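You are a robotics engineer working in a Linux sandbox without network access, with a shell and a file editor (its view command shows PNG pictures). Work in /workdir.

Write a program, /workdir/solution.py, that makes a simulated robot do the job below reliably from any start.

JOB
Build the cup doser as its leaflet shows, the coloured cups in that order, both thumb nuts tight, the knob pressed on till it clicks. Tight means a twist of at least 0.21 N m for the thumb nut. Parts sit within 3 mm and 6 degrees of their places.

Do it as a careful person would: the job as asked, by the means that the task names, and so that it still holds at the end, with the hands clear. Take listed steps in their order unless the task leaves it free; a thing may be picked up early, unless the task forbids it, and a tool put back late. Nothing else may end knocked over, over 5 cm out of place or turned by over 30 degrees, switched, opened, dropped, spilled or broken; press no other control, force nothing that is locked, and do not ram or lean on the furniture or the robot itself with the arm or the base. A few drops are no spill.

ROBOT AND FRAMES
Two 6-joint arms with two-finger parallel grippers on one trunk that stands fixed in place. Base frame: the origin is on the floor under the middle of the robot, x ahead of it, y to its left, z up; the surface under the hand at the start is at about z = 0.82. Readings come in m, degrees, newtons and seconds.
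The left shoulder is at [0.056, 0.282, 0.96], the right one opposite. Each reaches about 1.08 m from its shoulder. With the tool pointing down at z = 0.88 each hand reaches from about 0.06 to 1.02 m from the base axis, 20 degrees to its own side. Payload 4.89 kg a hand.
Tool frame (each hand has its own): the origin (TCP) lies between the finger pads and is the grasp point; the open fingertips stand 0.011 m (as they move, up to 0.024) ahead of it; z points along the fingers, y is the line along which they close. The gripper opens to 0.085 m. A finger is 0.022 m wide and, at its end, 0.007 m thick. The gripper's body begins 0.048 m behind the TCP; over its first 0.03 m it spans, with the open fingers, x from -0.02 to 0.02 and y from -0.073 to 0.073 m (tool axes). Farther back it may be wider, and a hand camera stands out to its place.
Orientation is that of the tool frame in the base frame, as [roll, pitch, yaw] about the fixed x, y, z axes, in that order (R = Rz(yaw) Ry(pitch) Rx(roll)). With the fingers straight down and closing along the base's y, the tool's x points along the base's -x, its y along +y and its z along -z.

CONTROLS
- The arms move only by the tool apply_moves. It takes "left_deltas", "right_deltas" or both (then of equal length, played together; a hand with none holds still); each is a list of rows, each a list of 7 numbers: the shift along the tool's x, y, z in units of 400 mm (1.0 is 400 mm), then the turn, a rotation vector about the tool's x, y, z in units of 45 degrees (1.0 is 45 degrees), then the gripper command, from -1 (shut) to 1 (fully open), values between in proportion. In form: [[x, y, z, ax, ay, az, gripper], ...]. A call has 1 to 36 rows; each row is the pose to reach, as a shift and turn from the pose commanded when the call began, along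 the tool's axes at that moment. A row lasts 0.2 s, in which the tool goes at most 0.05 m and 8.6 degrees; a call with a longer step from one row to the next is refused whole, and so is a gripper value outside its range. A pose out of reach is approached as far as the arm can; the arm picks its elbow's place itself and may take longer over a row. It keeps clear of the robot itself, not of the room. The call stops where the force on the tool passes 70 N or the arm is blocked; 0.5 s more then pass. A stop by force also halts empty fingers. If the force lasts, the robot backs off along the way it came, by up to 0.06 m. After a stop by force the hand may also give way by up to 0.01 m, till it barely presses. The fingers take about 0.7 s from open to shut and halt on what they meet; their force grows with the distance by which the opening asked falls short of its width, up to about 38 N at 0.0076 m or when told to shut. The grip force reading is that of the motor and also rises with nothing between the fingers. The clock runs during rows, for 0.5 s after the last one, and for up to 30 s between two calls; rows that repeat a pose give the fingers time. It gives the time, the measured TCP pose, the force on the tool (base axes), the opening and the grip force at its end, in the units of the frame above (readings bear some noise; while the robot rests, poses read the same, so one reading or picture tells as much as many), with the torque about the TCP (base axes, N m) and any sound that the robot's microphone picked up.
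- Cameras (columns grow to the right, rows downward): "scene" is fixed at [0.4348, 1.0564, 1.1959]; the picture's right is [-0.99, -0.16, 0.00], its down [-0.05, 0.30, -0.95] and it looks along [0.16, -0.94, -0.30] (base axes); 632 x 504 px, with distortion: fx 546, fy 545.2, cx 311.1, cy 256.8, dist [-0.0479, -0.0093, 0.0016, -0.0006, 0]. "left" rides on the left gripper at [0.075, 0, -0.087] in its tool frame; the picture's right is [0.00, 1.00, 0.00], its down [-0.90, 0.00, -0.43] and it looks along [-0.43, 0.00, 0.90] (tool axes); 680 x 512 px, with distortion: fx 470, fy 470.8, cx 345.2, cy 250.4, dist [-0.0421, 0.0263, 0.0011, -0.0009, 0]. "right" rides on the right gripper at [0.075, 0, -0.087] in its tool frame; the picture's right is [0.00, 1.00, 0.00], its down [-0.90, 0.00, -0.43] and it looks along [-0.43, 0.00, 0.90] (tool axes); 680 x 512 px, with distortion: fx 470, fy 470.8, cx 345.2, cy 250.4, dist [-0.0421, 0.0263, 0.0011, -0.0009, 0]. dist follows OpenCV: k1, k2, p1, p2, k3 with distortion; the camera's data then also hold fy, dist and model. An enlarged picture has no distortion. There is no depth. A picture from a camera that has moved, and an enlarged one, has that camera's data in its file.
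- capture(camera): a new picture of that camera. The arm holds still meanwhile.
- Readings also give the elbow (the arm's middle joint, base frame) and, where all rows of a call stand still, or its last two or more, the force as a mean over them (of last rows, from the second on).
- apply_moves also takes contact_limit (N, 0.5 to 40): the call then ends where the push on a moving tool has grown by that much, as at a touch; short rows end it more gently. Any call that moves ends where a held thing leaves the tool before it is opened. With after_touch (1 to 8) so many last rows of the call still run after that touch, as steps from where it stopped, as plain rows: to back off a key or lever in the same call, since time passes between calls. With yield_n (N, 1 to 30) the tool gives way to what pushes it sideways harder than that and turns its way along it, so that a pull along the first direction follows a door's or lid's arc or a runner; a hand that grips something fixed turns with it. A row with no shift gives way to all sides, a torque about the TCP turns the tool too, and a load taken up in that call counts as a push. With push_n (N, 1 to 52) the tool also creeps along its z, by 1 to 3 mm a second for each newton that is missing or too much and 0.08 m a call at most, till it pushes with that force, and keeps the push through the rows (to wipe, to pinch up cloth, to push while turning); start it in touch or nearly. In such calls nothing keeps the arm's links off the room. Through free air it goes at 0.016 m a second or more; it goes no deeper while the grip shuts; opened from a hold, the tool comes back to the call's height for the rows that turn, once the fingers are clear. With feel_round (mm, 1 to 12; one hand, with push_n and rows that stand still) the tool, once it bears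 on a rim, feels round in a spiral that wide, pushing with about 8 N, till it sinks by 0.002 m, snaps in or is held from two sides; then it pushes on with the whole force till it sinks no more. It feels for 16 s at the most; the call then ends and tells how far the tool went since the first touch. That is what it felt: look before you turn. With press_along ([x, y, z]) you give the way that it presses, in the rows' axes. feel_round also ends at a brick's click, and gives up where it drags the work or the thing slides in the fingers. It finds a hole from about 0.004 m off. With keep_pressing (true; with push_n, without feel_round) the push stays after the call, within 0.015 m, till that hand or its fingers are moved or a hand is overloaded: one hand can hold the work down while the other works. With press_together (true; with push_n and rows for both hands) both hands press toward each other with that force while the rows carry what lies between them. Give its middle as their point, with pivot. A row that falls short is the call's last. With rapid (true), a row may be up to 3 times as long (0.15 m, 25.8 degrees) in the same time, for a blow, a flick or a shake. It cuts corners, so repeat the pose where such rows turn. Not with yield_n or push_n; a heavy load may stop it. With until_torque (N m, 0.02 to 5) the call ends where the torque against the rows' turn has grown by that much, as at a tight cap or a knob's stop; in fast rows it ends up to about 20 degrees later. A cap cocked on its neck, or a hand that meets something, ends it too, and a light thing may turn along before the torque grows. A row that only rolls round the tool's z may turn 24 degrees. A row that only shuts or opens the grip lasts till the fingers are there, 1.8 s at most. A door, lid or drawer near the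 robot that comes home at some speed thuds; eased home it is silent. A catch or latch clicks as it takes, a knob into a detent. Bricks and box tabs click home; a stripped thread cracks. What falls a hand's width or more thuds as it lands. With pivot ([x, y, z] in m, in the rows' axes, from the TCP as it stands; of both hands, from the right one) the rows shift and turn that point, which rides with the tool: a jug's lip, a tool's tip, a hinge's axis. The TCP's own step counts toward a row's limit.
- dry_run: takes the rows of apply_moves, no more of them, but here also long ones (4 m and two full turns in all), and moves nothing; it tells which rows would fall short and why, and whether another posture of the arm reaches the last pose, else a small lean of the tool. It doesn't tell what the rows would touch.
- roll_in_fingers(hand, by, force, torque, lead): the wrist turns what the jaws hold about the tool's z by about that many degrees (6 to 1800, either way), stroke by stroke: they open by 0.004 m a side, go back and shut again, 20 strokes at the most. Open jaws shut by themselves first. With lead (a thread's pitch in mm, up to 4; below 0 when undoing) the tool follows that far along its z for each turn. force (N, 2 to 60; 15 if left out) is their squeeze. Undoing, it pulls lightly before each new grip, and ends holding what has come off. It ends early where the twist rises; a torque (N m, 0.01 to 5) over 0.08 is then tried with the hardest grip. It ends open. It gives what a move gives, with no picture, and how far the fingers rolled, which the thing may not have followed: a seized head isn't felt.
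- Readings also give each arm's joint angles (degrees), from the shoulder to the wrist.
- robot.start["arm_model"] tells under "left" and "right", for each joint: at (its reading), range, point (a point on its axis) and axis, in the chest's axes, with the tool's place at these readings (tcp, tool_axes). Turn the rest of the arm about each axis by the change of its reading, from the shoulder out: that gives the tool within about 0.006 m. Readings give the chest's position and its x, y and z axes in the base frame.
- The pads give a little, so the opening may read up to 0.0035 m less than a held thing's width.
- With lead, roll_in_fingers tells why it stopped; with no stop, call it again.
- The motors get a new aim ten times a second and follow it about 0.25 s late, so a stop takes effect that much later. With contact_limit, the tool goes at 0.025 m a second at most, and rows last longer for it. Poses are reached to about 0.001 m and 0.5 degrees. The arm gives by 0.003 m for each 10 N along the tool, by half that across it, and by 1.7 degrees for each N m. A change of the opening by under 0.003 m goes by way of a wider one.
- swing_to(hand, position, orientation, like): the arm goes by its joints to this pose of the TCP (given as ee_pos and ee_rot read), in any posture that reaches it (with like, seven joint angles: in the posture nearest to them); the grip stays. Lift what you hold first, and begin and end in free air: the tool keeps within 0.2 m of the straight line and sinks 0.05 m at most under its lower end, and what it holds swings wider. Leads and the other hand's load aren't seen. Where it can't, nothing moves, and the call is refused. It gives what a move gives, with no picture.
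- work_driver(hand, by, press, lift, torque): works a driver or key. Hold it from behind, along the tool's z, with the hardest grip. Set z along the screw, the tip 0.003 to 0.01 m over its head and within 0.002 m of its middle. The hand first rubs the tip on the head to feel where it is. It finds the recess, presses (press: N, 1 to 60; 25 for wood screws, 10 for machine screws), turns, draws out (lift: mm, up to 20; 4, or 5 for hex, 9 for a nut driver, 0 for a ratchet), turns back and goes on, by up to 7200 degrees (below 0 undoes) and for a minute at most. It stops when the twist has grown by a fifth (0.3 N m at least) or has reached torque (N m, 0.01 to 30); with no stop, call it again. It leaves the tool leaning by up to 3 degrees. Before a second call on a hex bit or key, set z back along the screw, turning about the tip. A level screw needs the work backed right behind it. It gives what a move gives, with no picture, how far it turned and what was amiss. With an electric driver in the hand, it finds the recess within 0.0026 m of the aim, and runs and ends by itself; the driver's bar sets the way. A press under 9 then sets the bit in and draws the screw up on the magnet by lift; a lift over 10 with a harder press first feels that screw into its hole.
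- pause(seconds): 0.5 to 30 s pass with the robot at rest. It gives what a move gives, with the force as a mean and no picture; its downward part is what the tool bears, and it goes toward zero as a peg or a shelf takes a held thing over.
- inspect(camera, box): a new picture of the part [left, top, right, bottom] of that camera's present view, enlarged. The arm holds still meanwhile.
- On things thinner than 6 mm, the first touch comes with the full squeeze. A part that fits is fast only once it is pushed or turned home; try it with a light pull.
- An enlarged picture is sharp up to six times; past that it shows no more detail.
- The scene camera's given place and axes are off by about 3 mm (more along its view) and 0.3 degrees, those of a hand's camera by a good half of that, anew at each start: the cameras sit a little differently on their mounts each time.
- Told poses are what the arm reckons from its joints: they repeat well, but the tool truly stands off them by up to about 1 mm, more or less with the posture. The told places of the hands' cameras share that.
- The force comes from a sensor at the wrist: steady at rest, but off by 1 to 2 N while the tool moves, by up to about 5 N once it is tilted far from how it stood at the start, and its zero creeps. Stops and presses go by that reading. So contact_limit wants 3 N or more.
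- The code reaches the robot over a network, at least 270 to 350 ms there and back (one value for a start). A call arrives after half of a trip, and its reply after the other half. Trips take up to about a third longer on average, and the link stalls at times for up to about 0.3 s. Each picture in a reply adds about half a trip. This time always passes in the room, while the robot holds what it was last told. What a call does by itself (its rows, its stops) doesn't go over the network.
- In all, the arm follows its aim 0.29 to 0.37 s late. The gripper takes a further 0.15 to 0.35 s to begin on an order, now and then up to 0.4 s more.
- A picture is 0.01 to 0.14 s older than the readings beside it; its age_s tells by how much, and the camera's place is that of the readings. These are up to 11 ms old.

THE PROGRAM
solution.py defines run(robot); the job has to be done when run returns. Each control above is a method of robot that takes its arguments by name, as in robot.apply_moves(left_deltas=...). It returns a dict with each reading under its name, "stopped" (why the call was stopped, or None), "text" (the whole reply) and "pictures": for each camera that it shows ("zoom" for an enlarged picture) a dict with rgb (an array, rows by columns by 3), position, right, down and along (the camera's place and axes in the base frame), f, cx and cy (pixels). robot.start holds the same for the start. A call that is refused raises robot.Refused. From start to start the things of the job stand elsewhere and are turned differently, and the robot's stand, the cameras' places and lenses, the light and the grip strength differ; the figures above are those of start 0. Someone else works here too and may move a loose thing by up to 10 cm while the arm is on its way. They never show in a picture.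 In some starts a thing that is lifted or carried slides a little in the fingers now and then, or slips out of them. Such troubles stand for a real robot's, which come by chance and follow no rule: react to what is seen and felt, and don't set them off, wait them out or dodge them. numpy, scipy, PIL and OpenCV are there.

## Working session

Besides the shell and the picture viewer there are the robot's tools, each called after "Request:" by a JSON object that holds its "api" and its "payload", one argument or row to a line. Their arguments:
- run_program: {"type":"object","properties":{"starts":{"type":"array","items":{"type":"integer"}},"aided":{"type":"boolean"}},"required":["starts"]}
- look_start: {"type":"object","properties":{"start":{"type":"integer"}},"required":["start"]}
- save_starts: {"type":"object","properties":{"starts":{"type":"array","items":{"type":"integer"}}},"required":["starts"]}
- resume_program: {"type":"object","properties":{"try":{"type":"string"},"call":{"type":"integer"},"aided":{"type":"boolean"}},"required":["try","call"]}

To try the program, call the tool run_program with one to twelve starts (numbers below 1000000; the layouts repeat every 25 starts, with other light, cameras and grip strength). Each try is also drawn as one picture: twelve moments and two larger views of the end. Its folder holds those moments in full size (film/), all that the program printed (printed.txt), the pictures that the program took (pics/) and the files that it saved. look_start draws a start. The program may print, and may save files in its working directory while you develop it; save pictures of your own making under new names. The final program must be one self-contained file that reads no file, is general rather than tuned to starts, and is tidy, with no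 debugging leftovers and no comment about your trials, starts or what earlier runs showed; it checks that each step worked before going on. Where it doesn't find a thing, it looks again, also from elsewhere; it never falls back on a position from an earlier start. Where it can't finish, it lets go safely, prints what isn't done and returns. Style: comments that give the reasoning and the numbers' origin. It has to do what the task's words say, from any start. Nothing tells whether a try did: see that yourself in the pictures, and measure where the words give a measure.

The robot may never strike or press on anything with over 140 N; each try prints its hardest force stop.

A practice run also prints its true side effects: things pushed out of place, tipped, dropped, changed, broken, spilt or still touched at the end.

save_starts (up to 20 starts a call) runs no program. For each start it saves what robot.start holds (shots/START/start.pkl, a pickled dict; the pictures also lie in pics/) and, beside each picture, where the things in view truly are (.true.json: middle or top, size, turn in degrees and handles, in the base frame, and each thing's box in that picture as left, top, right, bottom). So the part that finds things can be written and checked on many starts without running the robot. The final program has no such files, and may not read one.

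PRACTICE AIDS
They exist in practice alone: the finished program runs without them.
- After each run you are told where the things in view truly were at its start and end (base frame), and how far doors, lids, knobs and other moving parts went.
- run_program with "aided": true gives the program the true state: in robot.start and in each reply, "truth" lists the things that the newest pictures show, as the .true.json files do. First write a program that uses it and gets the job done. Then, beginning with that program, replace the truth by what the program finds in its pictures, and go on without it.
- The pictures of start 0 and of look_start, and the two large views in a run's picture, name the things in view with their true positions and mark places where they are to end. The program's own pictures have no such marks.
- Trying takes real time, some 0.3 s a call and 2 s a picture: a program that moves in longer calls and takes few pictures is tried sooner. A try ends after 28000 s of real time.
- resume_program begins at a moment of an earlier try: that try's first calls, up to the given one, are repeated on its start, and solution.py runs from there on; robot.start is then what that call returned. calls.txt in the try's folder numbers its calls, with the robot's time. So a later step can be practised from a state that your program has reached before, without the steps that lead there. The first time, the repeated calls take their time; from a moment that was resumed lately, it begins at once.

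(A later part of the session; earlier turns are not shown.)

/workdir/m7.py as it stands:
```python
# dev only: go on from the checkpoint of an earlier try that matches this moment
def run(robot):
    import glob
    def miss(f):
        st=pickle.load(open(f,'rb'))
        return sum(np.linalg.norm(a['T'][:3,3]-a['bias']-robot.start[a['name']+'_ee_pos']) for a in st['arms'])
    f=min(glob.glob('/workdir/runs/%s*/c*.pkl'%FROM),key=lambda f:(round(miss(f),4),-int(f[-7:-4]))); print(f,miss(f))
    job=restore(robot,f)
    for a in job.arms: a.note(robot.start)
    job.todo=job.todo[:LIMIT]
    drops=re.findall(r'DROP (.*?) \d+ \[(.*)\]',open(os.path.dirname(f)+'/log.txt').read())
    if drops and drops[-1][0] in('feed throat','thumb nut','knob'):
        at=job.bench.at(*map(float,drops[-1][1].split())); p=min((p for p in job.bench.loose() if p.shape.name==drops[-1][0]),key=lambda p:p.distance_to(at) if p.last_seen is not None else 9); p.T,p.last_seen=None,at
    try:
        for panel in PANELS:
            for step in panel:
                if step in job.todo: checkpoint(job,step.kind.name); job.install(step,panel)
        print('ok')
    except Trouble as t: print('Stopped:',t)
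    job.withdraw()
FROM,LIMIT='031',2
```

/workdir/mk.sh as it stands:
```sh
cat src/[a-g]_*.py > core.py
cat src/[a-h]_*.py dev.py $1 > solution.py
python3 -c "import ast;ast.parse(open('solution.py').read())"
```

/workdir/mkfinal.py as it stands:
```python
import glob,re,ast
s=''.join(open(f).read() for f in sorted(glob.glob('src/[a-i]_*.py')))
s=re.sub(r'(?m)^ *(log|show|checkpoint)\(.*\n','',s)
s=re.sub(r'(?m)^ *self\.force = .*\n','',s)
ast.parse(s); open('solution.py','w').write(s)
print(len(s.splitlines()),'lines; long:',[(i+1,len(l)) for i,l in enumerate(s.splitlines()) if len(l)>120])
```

```bash
cd /workdir && cat src/h_job.py
```

```text
# ---------------------------------------------------------------- the job

class Step:
    """A part's place in the doser (mm, in the base's axes) and how it gets there.

    entry: the height at which it meets its pin or hole
    proud: how far above its place it comes to rest before it is screwed or pressed home
    tilts: the angles that the hand may have to its axis
    """

    def __init__(self, kind, x, y, z, entry=POST_TOP, proud=0, tilts=(-30, 20)):
        self.kind, self.place, self.tilts = kind, np.array([x, y, z]) * MM, tilts
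        self.rise, self.proud = (entry - z) * MM, proud * MM


# The leaflet's panels in their order. The heights add up from the parts: collar 18, spacer 51, bridge 8.
PANELS = [
    [Step(COLLAR, 0, 0, 0)],
    [Step(WHEEL, 0, 0, 18)],
    [Step(CUP[colour], x, y, 0, entry=26) for colour, (x, y) in zip(('red', 'green', 'yellow') * 2, CUP_HOLES)],
    [Step(SPACER, 0, y, 0) for y in (POST_Y, -POST_Y)],
    [Step(BRIDGE, 0, 0, 51)],
    [Step(NUT, 0, y, 59, proud=7.4) for y in (POST_Y, -POST_Y)],
    [Step(KNOB, 0, 0, 60, proud=1.5, tilts=(-20, 10))],
    # Unless the hand leans, the throat's bowl hides its spigot from the camera.
    [Step(THROAT, 0, -CUP_CIRCLE, 43, entry=59, tilts=(-30, -20))]]

TOUCH = 8  # N; well over the 2 N that the sensor is off by on the move
TIGHT = 0.21  # N m, as the job asks
LEAD = 1.25  # mm a turn, of the posts' M8 thread
# How well a part must match. Close by, real parts score over 0.55 and look-alikes up to 0.35; a survey
# gives only leads, which may score less.
GLIMPSED, SEEN = 0.3, 0.45


def squared(T, goal, period=0):
    """The goal pose of a part, turned about its axis (by whole periods, if any) to be nearest to T."""
    relative = goal[:3, :3].T @ T[:3, :3]
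    spin = np.degrees(np.arctan2(relative[1, 0] - relative[0, 1], relative[0, 0] + relative[1, 1]))
    return goal @ pose(axes=turn('z', period * round(spin / period) if period else spin))


def close_to(T, goal, distance, degrees):
    miss = inverse(goal) @ T
    return (np.linalg.norm(miss[:3, 3]) < distance
            and Rotation.from_matrix(miss[:3, :3]).magnitude() < np.radians(degrees))


class Job:
    def __init__(self, robot):
        self.arms = [Arm(robot, 'left'), Arm(robot, 'right')]
        self.bench = None
        self.todo = [step for panel in PANELS for step in panel]

    # ------------------------------------------------------------ moving about

    @staticmethod
    def parking(arm):
        return pose([0.3, arm.side * 0.62, 1.2], tool_axes(0))

    def parked(self, arm):
        return apart(arm.T[:3, 3], self.parking(arm)[:3, 3]) < 0.02

    def travel(self, arm, goal):
        """Take one hand to a pose by a free way, with the other hand out of the way."""
        for other in self.arms:
            if other is not arm and not self.parked(other):
                self.drive(other, self.parking(other))
        self.drive(arm, goal)

    def drive(self, arm, goal):
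        route = plan_route(self.bench, arm, goal)
        if route is None and arm.T[2, 3] < self.bench.at(0, 0, 250)[2]:  # it may stand in a tight spot
            arm.move(shifted(arm.T, 0.04 * UP + 0.02 * unit(arm.shoulder - arm.T[:3, 3])), contact_limit=TOUCH)
            route = plan_route(self.bench, arm, goal)
        if route is None:
            raise Mishap('no free way for the %s hand' % arm.name)
        if not arm.move(*route, pace=0.03 if arm.load else 0.045):
            raise Mishap('the %s hand was stopped: %s' % (arm.name, arm.reply['stopped']))

    @staticmethod
    def settle(arm, goal):
        """Go to a pose nearby. The arm lands up to 1 mm off, but its readings tell by how much."""
        for _ in range(3):
            if not arm.move(goal, pace=0.01):
                raise Mishap('the %s hand was stopped: %s' % (arm.name, arm.reply['stopped']))
            if close_to(arm.T, goal, 0.25 * MM, 0.17):
                break

    @staticmethod
    def feel_to(arm, goal):
        """Go slowly to a pose where the fingers have little room."""
        if not arm.move(goal, pace=0.005, contact_limit=TOUCH) and not close_to(arm.T, goal, 2 * MM, 2):
            raise Mishap('the fingers met something')

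    def arms_for(self, point):
        """The arms with a cost each for working at a point, the best first."""
        return sorted([(3 * apart(arm.shoulder, point) + 0.4 * self.parked(arm), arm) for arm in self.arms],
                      key=lambda item: item[0])

    def view(self, arm, target, distances, yaws, pitches, part=None):
        """A list of one picture of a target, from the first of the given viewpoints that has room; or of none.

        If the target is a small part, the picture is enlarged and, if that can be, nothing stands in its way.
        """
        poses = np.array([viewpoint(target, distance, yaw, pitch)
                          for distance in distances for yaw in yaws for pitch in pitches])
        merit = 1 * (np.minimum(self.bench.arm_room(arm, poses), self.bench.finger_room(poses, OPEN)) > 0.015)
        if not merit.any():
            return []
        if part:
            sights = target + np.arange(0.02, 0.13, 0.005)[:, None, None] * unit(placed(poses, [CAMERA])[:, 0] - target)
            merit *= 1 + (self.bench.room(sights, part, ground=False).min(axis=0) > 3 * MM)
        arm.opening = OPEN
        self.travel(arm, poses[merit.argmax()])
        return [arm.look(target, 0.06) if part else arm.look()]

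    def two_views(self, target, distances, part=None):
        """Pictures of a target from two sides, at about a right angle."""
        arm = self.arms_for(target)[0][1]
        first, yaws = 1 if tool_angles(arm.T)[0] > 0 else -1, np.array([50, 35, 65, 20, 85, 5, 105, 125, 145])
        return [picture for side in (first, -first)
                for picture in self.view(arm, target, distances, side * yaws, (-10, -18, 0, -28), part)]

    # ------------------------------------------------------------ looking

    def find_base(self):
        left, right = self.arms
        right.move(self.parking(right))
        level = pose([0.6, 0.1, 0.82 - BENCH_Z * MM])  # the bench is at about 0.82
        for x, y in ((0.5, 0.12), (0.6, 0.12), (0.5, 0.3), (0.5, -0.1), (0.4, 0.12)):
            left.move(pose([x, y, 1.2], tool_axes(0)))
            pictures = [left.look()]
            base = Thing(BASE, spot(pictures, Picture.tone, level, base_look, range(-12, 13, 4)))
            fit(base, pictures, (10, 10, 3, 0.05, 0.05, 5), reach=6 * MM)
            if edge_share(base, pictures)[0] > 0.4:
                self.bench = Bench(base)
                return
        raise Trouble('the base is not to be seen')

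    def tune(self, arm):
        """Calibrate an arm's camera on the base. The first arm tells where the base is; the second follows it."""
        target, pictures = self.bench.at(0, 0, 20), []
        for yaw, pitch, distance in ((0, 10, 0.3), (-80, 0, 0.27), (0, -15, 0.25), (80, 0, 0.27)):
            # Only views from opposite sides pin the mount down, so near the end of its reach the hand leans for them.
            pictures += self.view(arm, target, (distance, 0.22), np.array([1, 0.5]) * yaw * arm.side,
                                  pitch + np.array([0, -12, 25, -24]))
        base = Thing(BASE, self.bench.base.T)
        calibrate(arm, base, pictures)
        log('tuned', '%.2f' % edge_share(base, pictures)[0], base.T[:3, 3].round(4))
        if edge_share(base, pictures)[0] < 0.4:
            raise Trouble('the %s camera does not bear out the base' % arm.name)
        arm.white = white_of(base, pictures)
        if arm is self.arms[0]:
            self.bench = Bench(base)
        else:
            arm.bias = self.bench.base.T[:3, 3] - base.T[:3, 3]
            arm.note(arm.reply)

    def sweep(self, arm, shift=0):
        """Overlapping pictures of one arm's half of the bench."""
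        return [picture for k, y in enumerate(range(100, 600, 95)) for picture in self.view(
            arm, self.bench.at((85, 55)[k % 2], arm.side * (y + shift), -20), (0.33, 0.37),
            (90 * arm.side, 60 * arm.side), (14, 0))]

    def take_stock(self, pictures, shunned=()):
        """Forget the loose parts that the pictures do not bear out, and find what they show of the lost ones."""
        bench = self.bench
        if not pictures:
            return
        for part in bench.loose():
            if part.T is not None:
                others = bench.things(part)
                thing = fit(Thing(part.shape, part.T), pictures, (2, 2, 1, 2, 2, 2), others=others)
                share, count = edge_share(thing, pictures, others)
                if count > 30 and share < 0.3:
                    part.lose()
        # Plain colours first: what is known is left out of the search for the rest.
        for kind in (WHEEL, BRIDGE, *CUP.values(), KNOB, COLLAR, SPACER, THROAT, NUT):
            wanted = [part for part in bench.parts if part.shape is kind and part.T is None]
            if not wanted:
                continue
            if kind.period:
                found = [find_flat(bench, kind, pictures)]
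                if kind is WHEEL and found[0][1] < SEEN and wanted[0].last_seen is not None:
                    found.append(recognise(bench, kind, wanted[0].last_seen, pictures, 0.05))
            else:
                places = suspects(bench, kind, pictures, len(wanted) + (8 if kind.colour == 'metal' else 3))
                places += [part.last_seen for part in wanted if part.last_seen is not None]
                found = [recognise(bench, kind, place, pictures, 0.75 * kind.size + 4 * MM) for place in places]
            for thing, score in sorted(found, key=lambda item: -item[1]):
                log('stock', kind.name, '%.2f' % score, thing and thing.middle.round(3), thing and '%.0f' % lean(thing.T))
                if wanted and score > GLIMPSED:
                    taken = [other.middle for other in bench.things() if other.shape.size < 0.06]
                    if kind.period or all(np.linalg.norm(thing.middle - p) > 18 * MM for p in [*taken, *shunned]):
                        part = min(wanted, key=lambda p: p.distance_to(thing.middle))
                        part.T = thing.T
                        wanted.remove(part)

    def close_look(self, part):
        """Measure a part from two sides. Tells whether it is there."""
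        kind, others = part.shape, self.bench.things(part)
        if kind.period:
            pictures = self.two_views(part.middle, (0.3, 0.34))
            thing = fit(Thing(kind, part.T), pictures, (6, 6, 3, 3, 3, 4), others=others, reach=5 * MM)
            score = edge_share(thing, pictures, others)[0]
        else:
            pictures = self.two_views(part.middle, (0.24, 0.29), part)
            thing, score = recognise(self.bench, kind, part.middle, pictures, 12 * MM, part)
        log('close', kind.name, 'score %.2f' % score, thing and 'lean %.0f' % lean(thing.T), thing and thing.middle.round(4))
        show(pictures, [thing], others)
        if score > SEEN:
            part.T = thing.T
        return score > SEEN

    def search(self, part, attempt, misled):
        """Look for a lost part: round where it was last seen, then everywhere, each time from other places."""
        if attempt < 2 and part.last_seen is not None:
            arm = self.arms_for(part.last_seen)[0][1]
            target = np.array([*part.last_seen[:2], self.bench.at(0, 0)[2]])
            self.take_stock([picture for yaw in np.array([70, 0, -70]) + 30 * attempt for picture in self.view(
                arm, target, (0.36, 0.32), (yaw, 0.6 * yaw), (10, 0, -12))], misled)
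        if part.T is None:
            self.take_stock([picture for arm in self.arms for picture in self.sweep(arm, -30 * (attempt % 3))], misled)

    def locate(self, part):
        """Measure a part closely, wherever it has got to."""
        if part.T is not None:
            if self.close_look(part):
                return
            part.lose()
        misled = list(part.doubted)
        for attempt in range(6):
            self.search(part, attempt, misled)
            if part.T is None:
                misled.clear()  # a lead may have been given up too soon
            elif self.close_look(part):
                return
            else:
                misled.append(part.middle)
                part.T = None
        raise Trouble('the %s is not to be found' % part.shape.name)

    # ------------------------------------------------------------ handling

    def grasp(self, part, plan):
        arm, others = plan.arm, self.bench.things(part)
        arm.opening, part.T, part.taken_from = plan.opening, plan.start, plan.start
        self.travel(arm, shifted(plan.take, 0.05 * way_in(plan.take)))
        # Someone may have moved it meanwhile; then only a tenth or so of its edges fit, by chance.
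        pictures = [arm.look()]
        seen = fit(Thing(part.shape, part.T), pictures, (2, 2, 0.3, 0.5, 0.5, 0.5), others=others)
        share, shift = edge_share(seen, pictures, others)[0], seen.middle - part.middle
        log('hover', 'share %.2f' % share, (shift / MM).round(1))
        show(pictures, [seen], others)
        if share < 0.2 or np.linalg.norm(shift) > 3 * MM:
            raise Mishap('the %s has moved' % part.shape.name)
        goal = shifted(plan.take, shift * [1, 1, 0])
        arm.move(shifted(goal, 0.03 * way_in(goal)), pace=0.015)
        self.feel_to(arm, goal)
        arm.grip(0)
        log('grip', 'gap %.1f of %.1f' % (arm.gap / MM, plan.hold.width / MM), 'miss', ((arm.T[:3, 3] - goal[:3, 3]) / MM).round(1), arm.force.round(1), arm.reply[arm.name + '_grasp_force'])
        # The pads give, so the opening reads up to 3.5 mm less than the width.
        if not -4.5 * MM < arm.gap - plan.hold.width < 2 * MM:
            raise Mishap('the fingers did not close on the %s as they should' % part.shape.name)
        # The pads centre the part, but do not make up for where the hand landed along them.
        arm.load, arm.grasp = part, shifted(inverse(plan.take) @ part.T, (inverse(arm.T) @ goal)[:3, 3] * [1, 0, 1])

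    def lift(self, arm):
        """Raise the held part straight up, off any pin and out of any hole."""
        part, rises = arm.load, np.arange(0.025, 0.11, 0.01)
        skin = carry(part.T, part.shape.skin)
        clear = self.bench.room(skin + rises[:, None, None] * UP, part).min(axis=1) > 6 * MM
        if not arm.move(shifted(arm.T, rises[clear.argmax()] * UP), pace=0.01):
            raise Mishap('the %s did not come up' % part.shape.name)

    def measure_load(self, arm):
        """Measure how the part sits in the fingers, for it may have slid. Gives the picture, if that shows it."""
        part, picture = arm.load, arm.look()
        others, axes = self.bench.things(part), arm.T[:3, :3]
        pads = carry(arm.T, [0, 0, fingertip(arm.gap) - 8 * MM])

        # The pads hold it centred and square; it can only slide and swivel between them.
< truncated lines 284-371 >
...edge_share(base, [picture], others))
            return base.T @ pose(step.place)
        thing = self.built(carrier)[0]
        if picture and carrier is WHEEL:
            self.read_wheel([picture])
        elif picture:
            fit(thing, [picture], (0.7, 0.7, 0.5, 0.2, 0.2, 0.3), others=others, reach=2 * MM)
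        frame = pose([*thing.T[:2, 3], base.T[2, 3]], turn('z', heading(base.T) + self.askew(carrier)))
        return frame @ pose(step.place)

    def on_seat(self, part, step, proud):
        """Is a part, as last measured, in its place or at most so proud of it? The job allows 3 mm and 6 degrees."""
        kind, seat = part.shape, self.seat(step)
        off = part.middle - carry(seat, kind.middle)
        upright = lean(part.T) < 5 or (kind.two_ended and lean(part.T) > 175)
        square = kind is not BRIDGE or abs(wrapped(heading(part.T) - heading(seat))) < 5
        return upright and square and np.hypot(*off[:2]) < 2.5 * MM and -2.5 * MM < off[2] < proud + 2.5 * MM

    def seen_on_seat(self, arm, part, step, proud):
        """Does a picture from where the hand is show a part in its place, or so proud of it?"""
        pictures, others = [arm.look()], self.bench.things(part)
        if part.shape in CUP.values():  # it may have turned the wheel as it went in
            self.read_wheel(pictures)
        thing = Thing(part.shape, shifted(squared(part.T, self.seat(step), part.shape.period), proud * UP))
        fit(thing, pictures, (0.7, 0.7, 2, 1, 1, 2), others=others)
        share = edge_share(thing, pictures, others)[0]
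        log('check', part.shape.name, 'share %.2f' % share, ((thing.middle - carry(self.seat(step), part.shape.middle)) / MM).round(1), 'lean %.1f' % lean(thing.T))
        show(pictures, [thing], others)
        return share > 0.35 and self.on_seat(thing, step, proud)

    def put_in(self, arm, put, step):
        """Lower the held part onto its pin or into its hole, till it is felt and seen to rest there."""
        part = arm.load
        for _ in range(4):
            self.travel(arm, shifted(put, (step.rise + 0.022) * UP))
            picture = self.measure_load(arm)
            if not picture:
                raise Mishap('the %s is not seen in the fingers' % part.shape.name)
            goal = squared(part.T, self.seat(step, picture), part.shape.period)
            if not close_to(goal @ inverse(arm.grasp), put, 5 * MM, 6):  # it has slid, so the hand needs other room
                goal = plan_put(self.bench, arm, [(0, goal)])
                if goal is None:
                    break
                put = goal @ inverse(arm.grasp)
                continue

            def lowered():
                # The arm gives 3 mm for 10 N, so aiming 2 mm too deep presses only lightly.
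                arm.move(shifted(arm.T, (goal[2, 3] - part.T[2, 3] - 2 * MM) * UP), pace=0.005, contact_limit=TOUCH)
                log('lowered', arm.reply['stopped'] and 'touch', ((part.T[:3, 3] - goal[:3, 3]) / MM).round(1), arm.force.round(1), arm.heard)
                deep_enough = part.T[2, 3] - goal[2, 3] < step.proud + 3.5 * MM
                return deep_enough and self.seen_on_seat(arm, part, step, step.proud)

            self.settle(arm, shifted(goal @ inverse(arm.grasp), (step.rise + 4 * MM) * UP))
            if lowered():
                return
            arm.play([arm.row(arm.T, arm.T)] * 3, push_n=TOUCH, feel_round=3,
                     press_along=(arm.T[:3, :3].T @ -UP).tolist())
            log('felt', tail(arm.reply), ((part.T[:3, 3] - goal[:3, 3]) / MM).round(1), arm.force.round(1))
            if lowered():
                return
            arm.move(shifted(arm.T, (goal[2, 3] + step.rise + 0.022 - part.T[2, 3]) * UP), pace=0.01)
        raise Mishap('the %s does not go in' % part.shape.name)

    def come_over(self, tool, opening):
        """Bring the hand that reaches it best to 20 mm above a tool pose."""
        arm = next((arm for _, arm in self.arms_for(tool[:3, 3]) if arm.reaches(tool)), None)
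        if arm is None:
            raise Trouble('the doser is out of reach')
        arm.opening = opening
        self.travel(arm, shifted(tool, 0.02 * UP))
        return arm

    def tighten(self, nut, step):
        """Run a nut down its thread with a light grip, then twist it tight with the hardest."""
        width = np.ptp(NUT.hull[:, 0])
        # Each spell of three turns takes the fingertips from 7 mm to 3 mm above the bridge.
        tool = pose(self.seat(step)[:3, 3] + (7 * MM + fingertip(width)) * UP, tool_axes(0))
        arm = self.come_over(tool, width + 14 * MM)
        self.feel_to(arm, tool)
        margins = itertools.chain((1.25, 1.25), itertools.repeat(1.1))  # a weak grip may not reach the full margin
        for _ in range(8):
            self.settle(arm, tool)
            if not arm.screw(1080, LEAD) or not self.seen_on_seat(arm, nut, step, 0):
                continue
            self.settle(arm, shifted(tool, -3 * MM * UP))
            zero, twists = arm.twist, [0, 0]
            arm.grip(0)
            # The twist grows by about 0.01 N m a degree till the pads ride over a corner. It is read
            # at rest, but wavers, so it counts only as far as two readings bear it out.
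            while len(twists) < 21 and sorted(twists)[-2] < 1.25 * TIGHT:
                arm.move(arm.T @ pose(axes=turn('z', 4 if twists[-1] < 1.25 * TIGHT else 1.5)))
                twists.append(arm.twist - zero)
            log('twists', np.round(twists, 2), arm.reply[arm.name + '_grasp_force'], arm.heard)
            arm.grip(width + 14 * MM)
            if sorted(twists)[-2] >= next(margins) * TIGHT:
                arm.move(shifted(arm.T, 0.04 * UP), pace=0.015)
                return
        raise Mishap('the thumb nut does not get tight')

    def press(self, knob, step):
        """Press the knob home with the shut fingertips, unless it has clicked already."""
        if any('snap' in arm.heard or 'click' in arm.heard for arm in self.arms):
            return
        tool = pose(self.seat(step)[:3, 3] + (KNOB.height + fingertip(0)) * UP, tool_axes(0))
        arm = self.come_over(tool, 0)
        arm.move(shifted(tool, -0.01 * UP), pace=0.003, contact_limit=25)  # its catch takes at about 5 N
        log('pressed', arm.reply['stopped'] and 'touch', ((arm.T[:3, 3] - tool[:3, 3]) / MM).round(1), arm.force.round(1), arm.heard)
        arm.move(shifted(tool, 0.03 * UP), pace=0.01)
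        arm.grip(OPEN)
        if not self.seen_on_seat(arm, knob, step, 0):
            raise Mishap('the knob is not home')

    def make_room(self, part):
        """Move a loose neighbour away from a part that cannot be gripped, or else the part itself."""
        neighbours = [other for other in self.bench.loose()
                      if other is not part and other.T is not None and not other.shape.period]
        for other in sorted(neighbours, key=lambda other: apart(other.middle, part.middle)):
            if apart(other.middle, part.middle) < 0.13:
                self.locate(other)
                plan = plan_regrasp(self.bench, self.arms_for(other.middle), other, other.middle, part.middle)
                if plan:
                    return self.shift(other, plan)
        # What was seen may only look like the part, so it is looked for elsewhere before it is touched.
        if part.doubted:
            self.push(part)
        else:
            part.doubted.append(part.middle)
        part.lose()

    def push(self, part):
        plan = plan_push(self.bench, self.arms_for(part.middle), part)
        if not plan:
            raise Trouble('there is no room to grip the %s' % part.shape.name)
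        arm, path = plan
        log('push', part.shape.name, arm.name, tool_angles(path[0]).round(), ((path[-1] - path[0])[:3, 3] / MM).round())
        arm.grip(0)
        self.travel(arm, shifted(path[0], 0.05 * UP))
        self.feel_to(arm, path[0])
        arm.move(path[-1], pace=0.003, contact_limit=4)  # ample for a loose part, too little to shift the doser
        log('pushed', arm.reply['stopped'], ((arm.T - path[0])[:3, 3] / MM).round())
        arm.move(path[0], shifted(path[0], 0.05 * UP), pace=0.01)

    def shift(self, part, plan):
        log('shift', part.shape.name, plan.arm.name, 'tilt', plan.hold.tilt, 'cost %.1f' % plan.cost, tool_angles(plan.take).round(), tool_angles(plan.put).round(), 'to', plan.goal[:3, 3].round(3), 'lean %.0f' % lean(plan.goal))
        self.grasp(part, plan)
        self.lift(plan.arm)
        self.set_down(plan.arm, plan.goal)

    def bring(self, part, step):
        """Bring a part to its seat, or else set it down better. Tells whether it is on its seat."""
        arms, seat = self.arms_for(part.middle), self.seat(step)
        plan = plan_carry(self.bench, arms, part, [(0, seat)], step.tilts)
        if not plan:
            plan = plan_regrasp(self.bench, arms, part, seat[:3, 3])
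            if plan:
                part.failures.append((plan.arm, plan.hold.tilt))
                self.shift(part, plan)
            else:
                self.make_room(part)
            return False
        arm = plan.arm
        log('plan', arm.name, 'tilt', plan.hold.tilt, 'cost %.1f' % plan.cost, tool_angles(plan.take).round(), tool_angles(plan.put).round())
        part.failures.append((arm, plan.hold.tilt))  # should another attempt be needed, it is to differ
        for hand in self.arms:
            hand.heard = ''
        self.grasp(part, plan)
        self.lift(arm)
        self.put_in(arm, plan.put, step)
        self.let_go(arm)
        return self.seen_on_seat(arm, part, step, step.proud)

    def persist(self, attempt, failure, times=12):
        """Repeat an attempt till it tells of success; after a mishap, get the hands free first."""
        upset = False
        for _ in range(times):
            try:
                if upset:
                    self.recover()
                    upset = False
                if attempt():
                    return
            except Mishap as mishap:
                print('Trying again:', mishap)
                upset = True
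        raise Trouble(failure)

    def install(self, step, panel):
        kind, place = step.kind, self.seat(step)[:3, 3]
        part = min((part for part in self.bench.loose() if part.shape is kind), key=lambda p: p.distance_to(place))

        def attempt():
            if kind in CUP.values() and part.distance_to(self.bench.at(0, 0)) < 0.1:
                self.read_wheel(self.view_doser())  # a cup has fallen on it or caught in it
            self.bench.perches = [(kind, shifted(self.seat(other), share * other.proud * UP)) for other in panel
                                  if other in self.todo for share in ((0, 0.5, 1) if kind is NUT else [0])]
            if part.T is None and part.distance_to(place) < 0.02:
                part.T = self.seat(step)  # it may have fallen into place
            self.locate(part)
            if not (self.on_seat(part, step, step.proud) or self.bring(part, step)):
                return False
            if kind is NUT:
                self.tighten(part, step)
            if kind is KNOB:
                self.press(part, step)
            return True

        self.persist(attempt, 'the %s could not be put in' % kind.name)
        if kind is not WHEEL:
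            part.T = squared(part.T, self.seat(step), kind.period)
        self.bench.built.append(part)
        self.todo.remove(step)

    def view_doser(self):
        return self.two_views(self.bench.at(0, 0, 40), (0.27, 0.32))

    def true_wheel(self):
        """Turn the wheel back by one of its cups if it has moved. Gives pictures of the doser."""
        # A degree moves a cup by 0.84 mm, and the play of cup and wheel adds up to 0.9 mm.
        pictures, limits = [], itertools.chain((1.5, 1.5, 2), itertools.repeat(2.4))

        def attempt():
            pictures[:] = self.view_doser()
            self.read_wheel(pictures)
            askew = self.askew(WHEEL)
            if abs(askew) < next(limits):
                return True
            plans = [(plan_carry(self.bench, self.arms_for(cup.middle), cup, [(0, cup.T)], (-30, 20)), cup)
                     for cup in self.built(*CUP.values())]
            plan, cup = min(plans, key=lambda item: item[0].cost if item[0] else np.inf)
            if plan:
                log('turn back', '%.1f' % askew, cup.shape.name, tool_angles(plan.take).round())
                cup.failures.append((plan.arm, plan.hold.tilt))
                self.grasp(cup, plan)
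                plan.arm.load = None
                angles = np.linspace(0, -askew - 0.7 * np.sign(askew), 5)[1:]  # and on, to take up the play
                plan.arm.move(*(self.about_spindle(angle) @ plan.arm.T for angle in angles),
                              pace=0.003, contact_limit=TOUCH)
                self.let_go(plan.arm)
                for part in self.built(WHEEL, *CUP.values()):
                    part.T = self.about_spindle(-askew) @ part.T
            return False

        self.persist(attempt, 'the wheel stands askew', 6)
        return pictures

    def review(self, pictures):
        """The built parts that the pictures show not to be in their places."""
        amiss = []
        for part in self.bench.built:
            others = self.bench.things(part)
            thing = fit(Thing(part.shape, part.T), pictures, (1, 1, 1, 1, 1, 1), others=others, reach=2 * MM)
            share, count = edge_share(thing, pictures, others)
            log('review', part.shape.name, '%.2f %d' % (share, count), ((thing.middle - part.middle) / MM).round(1))
            if count > 30 and (share < 0.25 or not close_to(thing.T, part.T, 3 * MM, 6)):
                amiss.append(part.shape.name)
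        show(pictures, self.bench.built, self.bench.things())
        return amiss

    def prepare(self):
        self.find_base()
        pictures = []
        for arm in self.arms:
            self.tune(arm)
            pictures += self.sweep(arm)
        self.take_stock(pictures)

    def build(self):
        for panel in PANELS:
            for step in panel:
                if step in self.todo:
                    checkpoint(self, step.kind.name)
                    self.install(step, panel)
            if panel[0].kind in CUP.values() and not self.built(SPACER):
                self.true_wheel()
        amiss = self.review(self.true_wheel())
        if amiss:
            raise Trouble('these are no longer seen in their places: ' + ', '.join(amiss))

    def withdraw(self):
        """Set down whatever is held and take the hands clear."""

        def attempt():
            self.recover()
            for arm in self.arms:
                arm.opening = OPEN
                if not self.parked(arm):
                    self.drive(arm, self.parking(arm))
            return True

        if self.bench:
            self.persist(attempt, 'the hands could not be taken clear', 3)
```

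```bash
cd /workdir && cat src/g_plan.py; tail -20 runs/034_start217/log.txt; ls runs/034_start217/*.pkl
```

```text
# ---------------------------------------------------------------- planning

PAD_HALF, PAD_LENGTH = 11 * MM, 35 * MM
PITCHES = (-36, 72)  # beyond these the camera or the wrist meets the bench
LEAST_ROOM = 1.6 * MM  # what the pictures and the arm may be off by together
RELEASE = 8 * MM  # by how much the fingers open to let go


class Hold:
    """One way to hold a part: the tool's pose in the part's axes, and the width between the pads."""

    def __init__(self, tool, width, tilt, cost):
        self.tool, self.width, self.tilt, self.cost = tool, width, tilt, cost


@functools.lru_cache(None)
def holds(kind):
    """All good ways to hold a part, but for turns about its axis. Tilt is the tool's angle to that axis."""
    if kind is BRIDGE:  # across it; best at its middle, with the fingertips reaching past its underside
        width = np.ptp(kind.blocks[0][0])
        return [Hold(pose([0, y, fingertip(width) + tips * MM], tool_axes(90)), width, 0, cost + 20 * abs(y))
                for tips, cost in ((-4, -0.4), (2.5, 0.25), (5.8, 3)) for y in (0, -0.06, 0.06)]
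    side = kind.turned[0][1]
    heights = np.arange(0.25 * MM, kind.height, 0.5 * MM)
    radii = np.interp(heights, side[:, 1], side[:, 0])
    found = []
    for tilt, z, depth in itertools.product(
            range(-180, 180, 10), np.arange(kind.height - 3 * MM, 2 * MM, -2.5 * MM), (3 * MM, 5 * MM, 8 * MM)):
        axes = tool_axes(0, tilt)
        along, across = (heights - z) * axes[2, 2] - depth, (heights - z) * axes[2, 0]
        between = (along < 0) & (along > -PAD_LENGTH) & (np.abs(across) < PAD_HALF)
        width = 2 * radii[between].max()
        touched = heights[between & (2 * radii > width - 0.3 * MM)]
        if width > 0.06 or np.ptp(touched) < 6 * MM or (depth != 5 * MM and abs(axes[2, 2]) > 0.8):
            continue
        tool = pose(z * UP - (fingertip(width) - depth) * axes[:, 2], axes)
        # Nothing but the pads may touch the part.
        fingers = kind.distance(carry(tool, finger_points(width + 6 * MM))).min()
        hand = (kind.distance(carry(tool, HAND_BALLS[:, :3])) - HAND_BALLS[:, 3]).min()
        if min(fingers, hand) > 2.4 * MM:
            # A long line of touch keeps the part from swivelling; near the pad's end it may slip out.
            shallow = np.interp(-along[np.isin(heights, touched)].min(), [3 * MM, 7 * MM, 14 * MM], [2, 0.5, 0])
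            found.append(Hold(tool, width, tilt, np.interp(np.ptp(touched), [6 * MM, 16 * MM], [1, 0]) + shallow))
    if kind not in (WHEEL, THROAT):  # lying along a wall, it leaves room only at its ends
        for tilt, depth, aside in itertools.product((-90, 90), (5, -4), (0, -7, 7)):
            place = np.array([fingertip(kind.height) / MM - depth, aside, kind.height / MM / 2]) * MM
            cost = 5 - depth / 5 + abs(aside) / 7
            found.append(Hold(pose(place, turn('x', tilt) @ turn('y', -90)), kind.height, tilt, cost))
    return found


def spins(kind):
    return np.array([pose(axes=turn('z', angle)) for angle in range(0, 360, 180 if kind is BRIDGE else 10)])


def awkwardness(arm, poses):
    """A cost for each tool pose; infinite where it is out of reach or leans too far."""
    yaw, pitch, roll = tool_angles(poses)
    cost = np.abs(yaw) / 300 + np.abs(pitch) / 80 + np.abs(roll) / 25
    allowed = (pitch > PITCHES[0]) & (pitch < PITCHES[1]) & (np.abs(roll) < 26) & (np.abs(yaw) < 172)
    return np.where(allowed & arm.links(poses)[0], cost, np.inf)


def way_in(poses):
    """For tool poses, the steepest way along which the open fingers slide past a part."""
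    closing = poses[..., :3, 1]
    return unit(UP - closing * closing[..., 2:])


def tightness(bench, arm, part, poses, width, opening):
    """A cost for each tool pose by the room there and on the way down to it; infinite if there is too little."""
    room = np.full(len(poses), FAR)
    for rise in (0, 0.012, 0.026, 0.05):
        left = room > LEAST_ROOM
        stations = poses[left].copy()
        stations[:, :3, 3] += rise * way_in(stations)
        # The hand and the arm are less well known than the fingers, so they need more room.
        least = np.minimum(room[left], bench.arm_room(arm, stations, part) - 3 * MM)
        for gap in (opening, width)[:1 if rise else 2]:
            fits = least > LEAST_ROOM
            least[fits] = np.minimum(least[fits], bench.finger_room(stations[fits], gap, part))
        room[left] = least
    return np.interp(room, [LEAST_ROOM, 4 * MM, 8 * MM, 20 * MM], [2.5, 0.9, 0.25, 0], np.inf)


def best_pose(bench, arm, part, poses, costs, width, play):
    """Of many tool poses the cheapest that has room, as cost, index and opening."""
    costs, best = costs + awkwardness(arm, poses), (np.inf, None, None)
    order = np.argsort(costs)
    for start in range(0, len(order), 72):
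        batch = order[start:start + 72]
        batch = batch[costs[batch] < best[0]]
        for extra, penalty in play:
            batch = batch[costs[batch] + penalty < best[0]]
            if len(batch):
                opening = min(width + extra, OPEN)
                total = costs[batch] + penalty + tightness(bench, arm, part, poses[batch], width, opening)
                best = min(best, (total.min(), batch[total.argmin()], opening), key=lambda item: item[0])
    return best


class Plan:
    """Which arm takes a part how, and the part's and the tool's poses where it is to go."""

    def __init__(self, cost, arm, hold, opening, start, take, put):
        self.cost, self.arm, self.hold, self.opening = cost, arm, hold, opening
        self.start, self.take = start, take  # the start may have a two-ended part the other way up
        self.goal, self.put = put @ inverse(take) @ start, put


def plan_carry(bench, arms, part, goals, tilts=(-180, 180)):
    """The best plan to bring a part to one of some (cost, pose) goals, or None. Arms come with costs too."""
    kind, best = part.shape, None
    ends = [part.T]
    if kind.two_ended:
        ends.append(part.T @ pose(kind.height * UP, turn('x', 180)))
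    goal_costs, goal_poses = (np.array(column) for column in zip(*goals))
    turns = np.array([pose(axes=turn('z', angle)) for angle in range(0, 360, kind.period or 10)])
    options = []
    for (arm_cost, arm), T, hold in itertools.product(arms, ends, holds(kind)):
        if tilts[0] <= hold.tilt <= tilts[1]:
            # Turn a leaning part's holds so that one of them closes level.
            level = pose(axes=turn('z', np.degrees(np.arctan2(T[2, 1], T[2, 0])))) if not kind.period else np.eye(4)
            grips = level @ spins(kind) @ hold.tool
            least = awkwardness(arm, T @ grips).min()
            if least < np.inf:
                puts = (goal_poses[:, None] @ turns @ hold.tool).reshape(-1, 4, 4)
                least += 0 if kind.period else (awkwardness(arm, puts) + np.repeat(goal_costs, len(turns))).min()
            shunned = sum(failed is arm and abs(tilt - hold.tilt) < 15 for failed, tilt in part.failures)
            options.append((arm_cost + hold.cost + abs(hold.tilt) / 100 + 0.7 * shunned, least, arm, T, hold, grips))
    for cost, least, arm, T, hold, grips in sorted(options, key=lambda option: option[0] + option[1]):
        if not cost + least < (best.cost - 0.3 if best else np.inf):
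            break
        # The turn in the hand matters only for a part that is not round.
        for group in (grips[:, None] if kind.period else [grips]):
            take_cost, index, opening = best_pose(
                bench, arm, part, T @ group, 0, hold.width, ((18 * MM, 0), (11 * MM, 0.5), (7 * MM, 1.5)))
            if cost + take_cost >= (best.cost if best else np.inf):
                continue
            puts = (goal_poses[:, None] @ turns @ (group[index] if kind.period else hold.tool)).reshape(-1, 4, 4)
            swing = np.abs(wrapped(np.degrees(np.arctan2(puts[:, 1, 1], puts[:, 0, 1])
                                              - np.arctan2(*(T @ group[index])[1::-1, 1])))) / 600
            put_cost, chosen, _ = best_pose(
                bench, arm, part, puts, np.repeat(goal_costs, len(turns)) + swing, hold.width, ((RELEASE, 0),))
            if cost + take_cost + put_cost < (best.cost if best else np.inf):
                best = Plan(cost + take_cost + put_cost, arm, hold, opening, T, T @ group[index], puts[chosen])
    return best


def free_spots(bench, part, towards, shunned=None):
    """Level places with room for a part and the fingers, as (cost, point on the ground)."""
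    spots = np.array([bench.at(x, side * y) for x in range(-30, 131, 16) for y in range(170, 480, 16)
                      for side in (-1, 1)])
    heights = bench.height(spots[:, None] + ring(part.shape.size + 12 * MM, 12), part)
    spots[:, 2] = heights.max(axis=1)
    level = (np.ptp(heights, axis=1) == 0) & (spots[:, 2] < bench.at(0, 0, BOARD_Z + 1)[2])
    room = bench.room(spots + 8 * MM * UP, part, part.shape.size, ground=False)
    costs = np.where(level & (room > 12 * MM), 40 * (FAR - room), np.inf)
    costs += 4 * np.linalg.norm(spots - towards, axis=1) + 3 * np.abs(spots[:, 0] - bench.at(20, 0)[0])
    if shunned is not None:
        costs[np.linalg.norm(spots - shunned, axis=1) < 0.15] = np.inf
    found = []
    while len(found) < 5 and np.isfinite(costs.min()):
        found.append((costs.min(), spots[costs.argmin()]))
        costs[np.linalg.norm(spots - found[-1][1], axis=1) < 0.06] = np.inf
    return found


def resting_on(kind, spot, axes):
    """The pose of a part, so turned, whose middle is over a spot and which touches the ground there."""
    return pose(spot - axes @ kind.middle - ((kind.hull - kind.middle) @ axes.T)[:, 2].min() * UP, axes)


def plan_regrasp(bench, arms, part, towards, shunned=None):
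    """A plan to set a part down better: upright, else lying so that it can be stood up, else only with more room."""
    kind, spots = part.shape, free_spots(bench, part, towards, shunned)
    # To stand a lying part up, the hand leans to its upper end; there is most room towards the robot.
    ways = [[(0, np.eye(3))],
            [(abs(yaw - 180) / 90, turn('z', yaw) @ turn('y', kind.lying)) for yaw in range(90, 271, 30)],
            [(0, turn('y', 180))]]
    for way in ways[:0 if not spots else 1 if kind.period else 3]:
        plan = plan_carry(bench, arms, part, [
            (cost + more, resting_on(kind, spot, axes)) for cost, spot in spots for more, axes in way])
        if plan:
            return plan
    return None


def plan_push(bench, arms, part):
    """An arm, and tool poses along which its shut fingertips push a part out of a corner. Or None."""
    options, strides = [], np.linspace(-part.shape.size - 14 * MM, 10 * MM, 8)[:, None]
    for angle in range(0, 360, 15):
        way = turn('z', angle)[:, 0]
        rooms = bench.room(part.middle + np.linspace(0, 0.03, 7)[:, None] * way, part, ground=False)
        if rooms.min() > rooms[0] - 3 * MM:
            for (cost, arm), spin, pitch, rise in itertools.product(
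                    arms, range(0, 360, 90), range(-20, 61, 20), (-3 * MM, MM, 5 * MM)):
                axes = tool_axes(angle + spin, pitch)
                path = np.array([pose(tip - fingertip(0) * axes[:, 2], axes)
                                 for tip in part.middle + rise * UP + strides * way])
                # Best low down, towards the most room and away from the bench's front edge.
                options.append((cost + awkwardness(arm, path).max() + 150 * rise - 100 * rooms[-1] - way[0], arm, path))
    for cost, arm, path in sorted(options, key=lambda option: option[0]):
        if (cost < np.inf and bench.finger_room(path, 0, part).min() > LEAST_ROOM
                and bench.arm_room(arm, path, part).min() > 3 * LEAST_ROOM
                and tightness(bench, arm, None, path[:1], 0, 0)[0] < np.inf):
            return arm, path
    return None


def plan_put(bench, arm, goals):
    """Of some (cost, pose) goals for the held part, the best one that has room as it is held. Or None."""
    kind = arm.load.shape
    turns = [pose(axes=turn('z', angle)) for angle in range(0, 360, kind.period or 10)]
    costs, poses = (np.array(column) for column in zip(*[(cost, T @ spin) for cost, T in goals for spin in turns]))
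    index = best_pose(bench, arm, arm.load, poses @ inverse(arm.grasp), costs, arm.gap, ((RELEASE, 0),))[1]
    return None if index is None else poses[index]


def plan_set_aside(bench, arm):
    """The pose in which to set the held part down: upright if that can be done, at worst as it was."""
    kind = arm.load.shape
    goals = [(cost + (angle > 0) * 5, resting_on(kind, spot, turn('z', yaw) @ turn('y', angle)))
             for cost, spot in free_spots(bench, arm.load, arm.load.middle)
             for angle in ([0] if kind.period else [0, kind.lying]) for yaw in range(0, 360, 30 if angle else 360)]
    goal = plan_put(bench, arm, goals) if goals else None
    return arm.load.taken_from if goal is None else goal


def plan_route(bench, arm, goal):
    """Poses for the tool to go through to a goal, or None."""
    start, load = arm.T, arm.load
    points = np.vstack([finger_points(arm.gap), finger_points(max(arm.gap, arm.opening))])
    if load:
        points = np.vstack([points, carry(arm.grasp, load.shape.skin)])

    def room(stations):
        path = np.array([start] + way_through([start, *stations], 0.015))
        leaving, arriving = (np.linalg.norm(path[:, :3, 3] - T[:3, 3], axis=1) < 0.032 for T in (start, goal))
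        rooms = np.minimum(bench.arm_room(arm, path, load, leaving), bench.room(placed(path, points), load).min(axis=1))
        # Near its ends a way cannot have more room than they have.
        rooms[(leaving & (rooms > rooms[0] - MM)) | (arriving & (rooms > max(rooms[-1] - MM, 0)))] = FAR
        return rooms.min()

    def over(T, height, pull, share):
        yaw, pitch, roll = tool_angles(T)
        by = pull * unit((arm.shoulder - T[:3, 3]) * [1, 1, 0]) + max(height - T[2, 3], 0) * UP
        return pose(T[:3, 3] + by, tool_axes(yaw, share * pitch, share * roll))

    routes = [[goal]]
    heights = (0.09, 0.105, 0.12, 0.135, 0.15, 0.17, 0.21, 0.28)  # the lowest that is free will do
    for share, pull, height in itertools.product((1, 0), (0, 0.06, 0.14), heights):
        height += bench.base.T[2, 3]
        routes.append([over(start, min(height, start[2, 3] + 0.03), 0, 1), over(start, height, pull, share),
                       over(goal, height, pull, share), over(goal, min(height, goal[2, 3] + 0.03), 0, 1), goal])
    rated = []
    for route in routes:
        rated.append((room(route), route))
        if rated[-1][0] > 0.02:
            break
    least, route = max(rated, key=lambda item: item[0])
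    return route if least > LEAST_ROOM else None
[431] stock thumb nut 0.09 [ 0.767 -0.287  0.84 ] 3
[431] stock thumb nut 0.08 [ 0.598 -0.325  0.837] 120
[431] stock thumb nut 0.04 [0.809 0.016 0.839] 87
[431] stock thumb nut 0.03 [ 0.821 -0.324  0.833] 104
[431] stock thumb nut 0.03 [0.819 0.504 0.837] 103
[431] stock thumb nut 0.02 [ 0.824 -0.044  0.837] 118
[438] stock thumb nut 0.66 [0.76  0.029 0.848] 132
[438] stock thumb nut 0.66 [0.761 0.029 0.847] 132
[438] stock thumb nut 0.66 [0.761 0.029 0.848] 132
[438] stock thumb nut 0.12 [0.759 0.01  0.859] 86
[438] stock thumb nut 0.10 [ 0.579 -0.14   0.831] 85
[438] stock thumb nut 0.09 [ 0.578 -0.039  0.846] 92
[438] stock thumb nut 0.08 [ 0.838 -0.074  0.829] 56
[438] stock thumb nut 0.05 [0.757 0.041 0.869] 87
[438] stock thumb nut 0.02 [0.808 0.015 0.84 ] 108
[438] stock thumb nut 0.02 [0.808 0.165 0.84 ] 122
[442] close thumb nut score 0.76 lean 132 [0.76   0.0288 0.8485]
[442] ## Stopped: there is no room to grip the thumb nut ['thumb nut', 'thumb nut', 'knob', 'feed throat']
[442] ===== stopped t=1157 cpu=280
[444] end t=1176 cpu=280 rss=374
runs/034_start217/c044.pkl
runs/034_start217/c065.pkl
runs/034_start217/c104.pkl
runs/034_start217/c124.pkl
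runs/034_start217/c144.pkl
runs/034_start217/c197.pkl
runs/034_start217/c217.pkl
runs/034_start217/c237.pkl
runs/034_start217/c261.pkl
runs/034_start217/c282.pkl
runs/034_start217/c322.pkl
runs/034_start217/c376.pkl
runs/034_start217/c442.pkl
```

```bash
cd /workdir && sed -i "s/^FROM,LIMIT=.*/FROM,LIMIT='034_start217',1/" m7.py && sh mk.sh m7.py && tail -3 solution.py && tail -8 runs/034_start217/calls.txt
```

```text
    except Trouble as t: print('Stopped:',t)
    job.withdraw()
FROM,LIMIT='034_start217',1
437 1130.4 s apply_moves
438 1130.8 s capture
439 1151.6 s apply_moves
440 1151.9 s inspect
441 1156.7 s apply_moves
442 1157.0 s inspect
443 1170.4 s apply_moves
444 1175.5 s apply_moves
```

Request:
{"api": "resume_program", "payload": {
  "try": "034_start217",
  "call": 442
}}

```text
start 217: the program ran to its end; ended at 2134 s after 256 calls; force stops 0; side effects: none; picture: runs/035_start217/film.png
truly, at the start (base frame, m): brass collar middle [0.856, 0.309, 0.829], turned -8.0 degrees; cup wheel middle [0.744, 0.388, 0.845], turned 175.0 degrees; green dose cup middle [0.729, -0.243, 0.85], turned -74.0 degrees; yellow dose cup middle [0.824, -0.317, 0.85], turned -176.0 degrees; red dose cup middle [0.721, -0.119, 0.85], turned -100.0 degrees; green dose cup middle [0.634, -0.069, 0.85], turned -175.0 degrees; yellow dose cup middle [0.871, -0.126, 0.834], turned 81.0 degrees; red dose cup middle [0.629, -0.258, 0.85], turned -12.0 degrees; blue bridge middle [0.796, 0.09, 0.846], turned -90.0 degrees; feed throat middle [0.71, -0.335, 0.862], turned 106.0 degrees; black spacer middle [0.599, 0.481, 0.855], turned -174.0 degrees; black spacer middle [0.609, 0.392, 0.855], turned 49.0 degrees; thumb nut middle [0.643, -0.369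, 0.828], turned 119.0 degrees; thumb nut middle [0.847, -0.268, 0.828], turned -18.0 degrees; spindle knob middle [0.848, 0.161, 0.831], turned 29.0 degrees; gauge plunger middle [0.9, -0.45, 1.096], slid to -0.0 (shut 0.0, open 0.045)
truly, at the end (base frame, m): cup wheel middle [0.67, 0.09, 0.879], turned 150.0 degrees; yellow dose cup middle [0.711, 0.067, 0.866], turned 179.0 degrees; red dose cup middle [0.712, 0.114, 0.866], turned -100.0 degrees; green dose cup middle [0.67, 0.138, 0.866], turned 127.0 degrees; yellow dose cup middle [0.629, 0.113, 0.866], turned -139.0 degrees; red dose cup middle [0.629, 0.066, 0.866], turned -12.0 degrees; blue bridge middle [0.669, 0.089, 0.901], turned -90.0 degrees; feed throat middle [0.71, -0.335, 0.862], turned 106.0 degrees; black spacer middle [0.67, 0.195, 0.871], turned 48.0 degrees; thumb nut middle [0.643, -0.369, 0.828], turned 119.0 degrees; thumb nut middle [0.67, 0.195, 0.913], turned 109.0 degrees; spindle knob middle [0.848, 0.161, 0.831], turned 29.0 degrees
truly, parts that move: gauge plunger slides from 0 (shut) to 45 (open) mm: -0 at the start, -0 to -0 on the way, -0 at the end; reset button slides from 0 (shut) to 4 (open) mm: -0 at the start, -0 to -0 on the way, -0 at the end
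/workdir/runs/034_start217/c442.pkl 0.0003828427124746265
[635] Trying again: the thumb nut slipped out of the fingers
[696] ok
```

```bash
cd /workdir && grep -v stock runs/035_start217/log.txt | tail -60
```

```text
[442] ===== thumb nut t=0 cpu=1
[452] close thumb nut score 0.76 lean 133 [0.7598 0.0288 0.8486]
[495] close thumb nut score 0.74 lean 133 [0.7601 0.029  0.8486]
[495] push thumb nut right [-30.  -0.   0.] [20. 35.  0.]
[499] pushed stopped in row 7 (right hand): the force on the tool changed by as much as was asked; the commanded pose now lies on the row's line, as far along as the tool got [ 6. 12.  1.]
[543] close thumb nut score 0.78 lean 135 [0.7596 0.0286 0.8483]
[543] push thumb nut right [-30.  -0.   0.] [20. 35.  0.]
[547] pushed stopped in row 9 (right hand): the force on the tool changed by as much as was asked; the commanded pose now lies on the row's line, as far along as the tool got [ 9. 16.  1.]
[591] close thumb nut score 0.87 lean 152 [0.7595 0.0285 0.8462]
[591] shift thumb nut left tilt 140 cost 12.8 [150. -14.  14.] [30. 50.  0.] to [0.695 0.28  0.847] lean 90
[595] hover share 0.74 [-0.2  0.4 -0. ]
[598] grip gap 29.0 of 29.4 miss [0.5 0.  0.7] [3.1 1.4 0.5] 30.8
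[602] slid? 0.68
[602] in hand share 0.68 [ 1.2 -0.1  3.1] [-0.   4.  -0.7]
[604] down touch [-0.4 -0.2 -3.1] [1.  1.7 1.7]
[610] close thumb nut score 0.71 lean 91 [0.6855 0.2779 0.8465]
[610] shift thumb nut left tilt 90 cost 5.5 [29. -1. -0.] [-0. -0.  0.] to [0.696 0.34  0.847] lean 90
[612] hover share 0.52 [0.2 0.2 0. ]
[615] grip gap 30.0 of 29.4 miss [-0.1 -0.2 -0.2] [ 0.5 -0.1  0.5] 30.7
[618] in hand share 0.71 [ 0.1 -0.1  0.3] [ 0.   0.3 -0.2]
[620] down touch [ 0.2 -0.1 -0.4] [ 0.6 -0.1  1. ]
[626] close thumb nut score 0.62 lean 91 [0.6874 0.3403 0.8468]
[626] shift thumb nut left tilt 70 cost 9.3 [ -0. -21.  -0.] [40. 70.  0.] to [0.688 0.276 0.832] lean 0
[628] hover share 0.70 [-0.1 -0.2 -0.1]
[631] grip gap 28.4 of 29.4 miss [-0.5 -0.   2. ] [-1.  -1.   4.3] 31.1
[634] slid? 0.83
[634] in hand share 0.83 [2.4 0.6 6.8] [-0.3  4.3  0.5]
[635] STOP stopped in row 6 (left hand): the held thing left the tool; the commanded pose is now the measured one
[635] ## Trying again: the thumb nut slipped out of the fingers
[646] close thumb nut score 0.82 lean 1 [0.6815 0.2727 0.84  ]
[646] plan left tilt 0 cost 4.0 [41. -1.  0.] [ 0. -0.  0.]
[648] hover share 0.78 [-0.  -0.1 -0. ]
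[651] grip gap 29.7 of 29.4 miss [ 0.2 -0.2  0.7] [1.  0.  1.4] 30.6
[654] in hand share 0.79 [-0.1 -0.3 -0.2] [-0.1 -0.9 -0.1]
[654] base [ 0.27  0.09 -0.36] 0.52 152
[658] lowered touch [ 0.4 -0.2  8. ] [ 0.3 -0.4  1.7] 
[659] check thumb nut share 0.83 [0.7 0.2 7.2] lean 0.5
[662] check thumb nut share 0.81 [0.4 0.  8.2] lean 0.5
[668] roll 1060.0 None [ 0.4 -0.6  0.3] -151.7
[673] roll 1060.0 None [ 0.5 -0.6 -0.1] -152.2
[678] roll 29.0 the twist at the wrist rose to the torque asked for [ 0.5 -0.5 -0.1] 18.3
[680] check thumb nut share 0.85 [ 0.7  0.1 -0.1] lean 0.4
[694] twists [ 0.    0.    0.08  0.12  0.06  0.02 -0.05  0.13  0.14  0.22  0.37  0.28] 30.7 
[696] ## ok
```

```bash
cd /workdir && python3 mkfinal.py && wc -l solution.py && grep -nE "log\(|show\(|checkpoint|pickle|open\(|truth" solution.py; python3 -m pyflakes solution.py 2>&1 | head; cp solution.py final_v8.py; rm -rf src_v8; cp -r src src_v8
```

```text
2003 lines; long: []
2003 solution.py
374:        return np.log(self.smooth())
380:        red, green, blue = np.moveaxis(np.log(rgb + 10), -1, 0)
python3.13: No module named pyflakes
```

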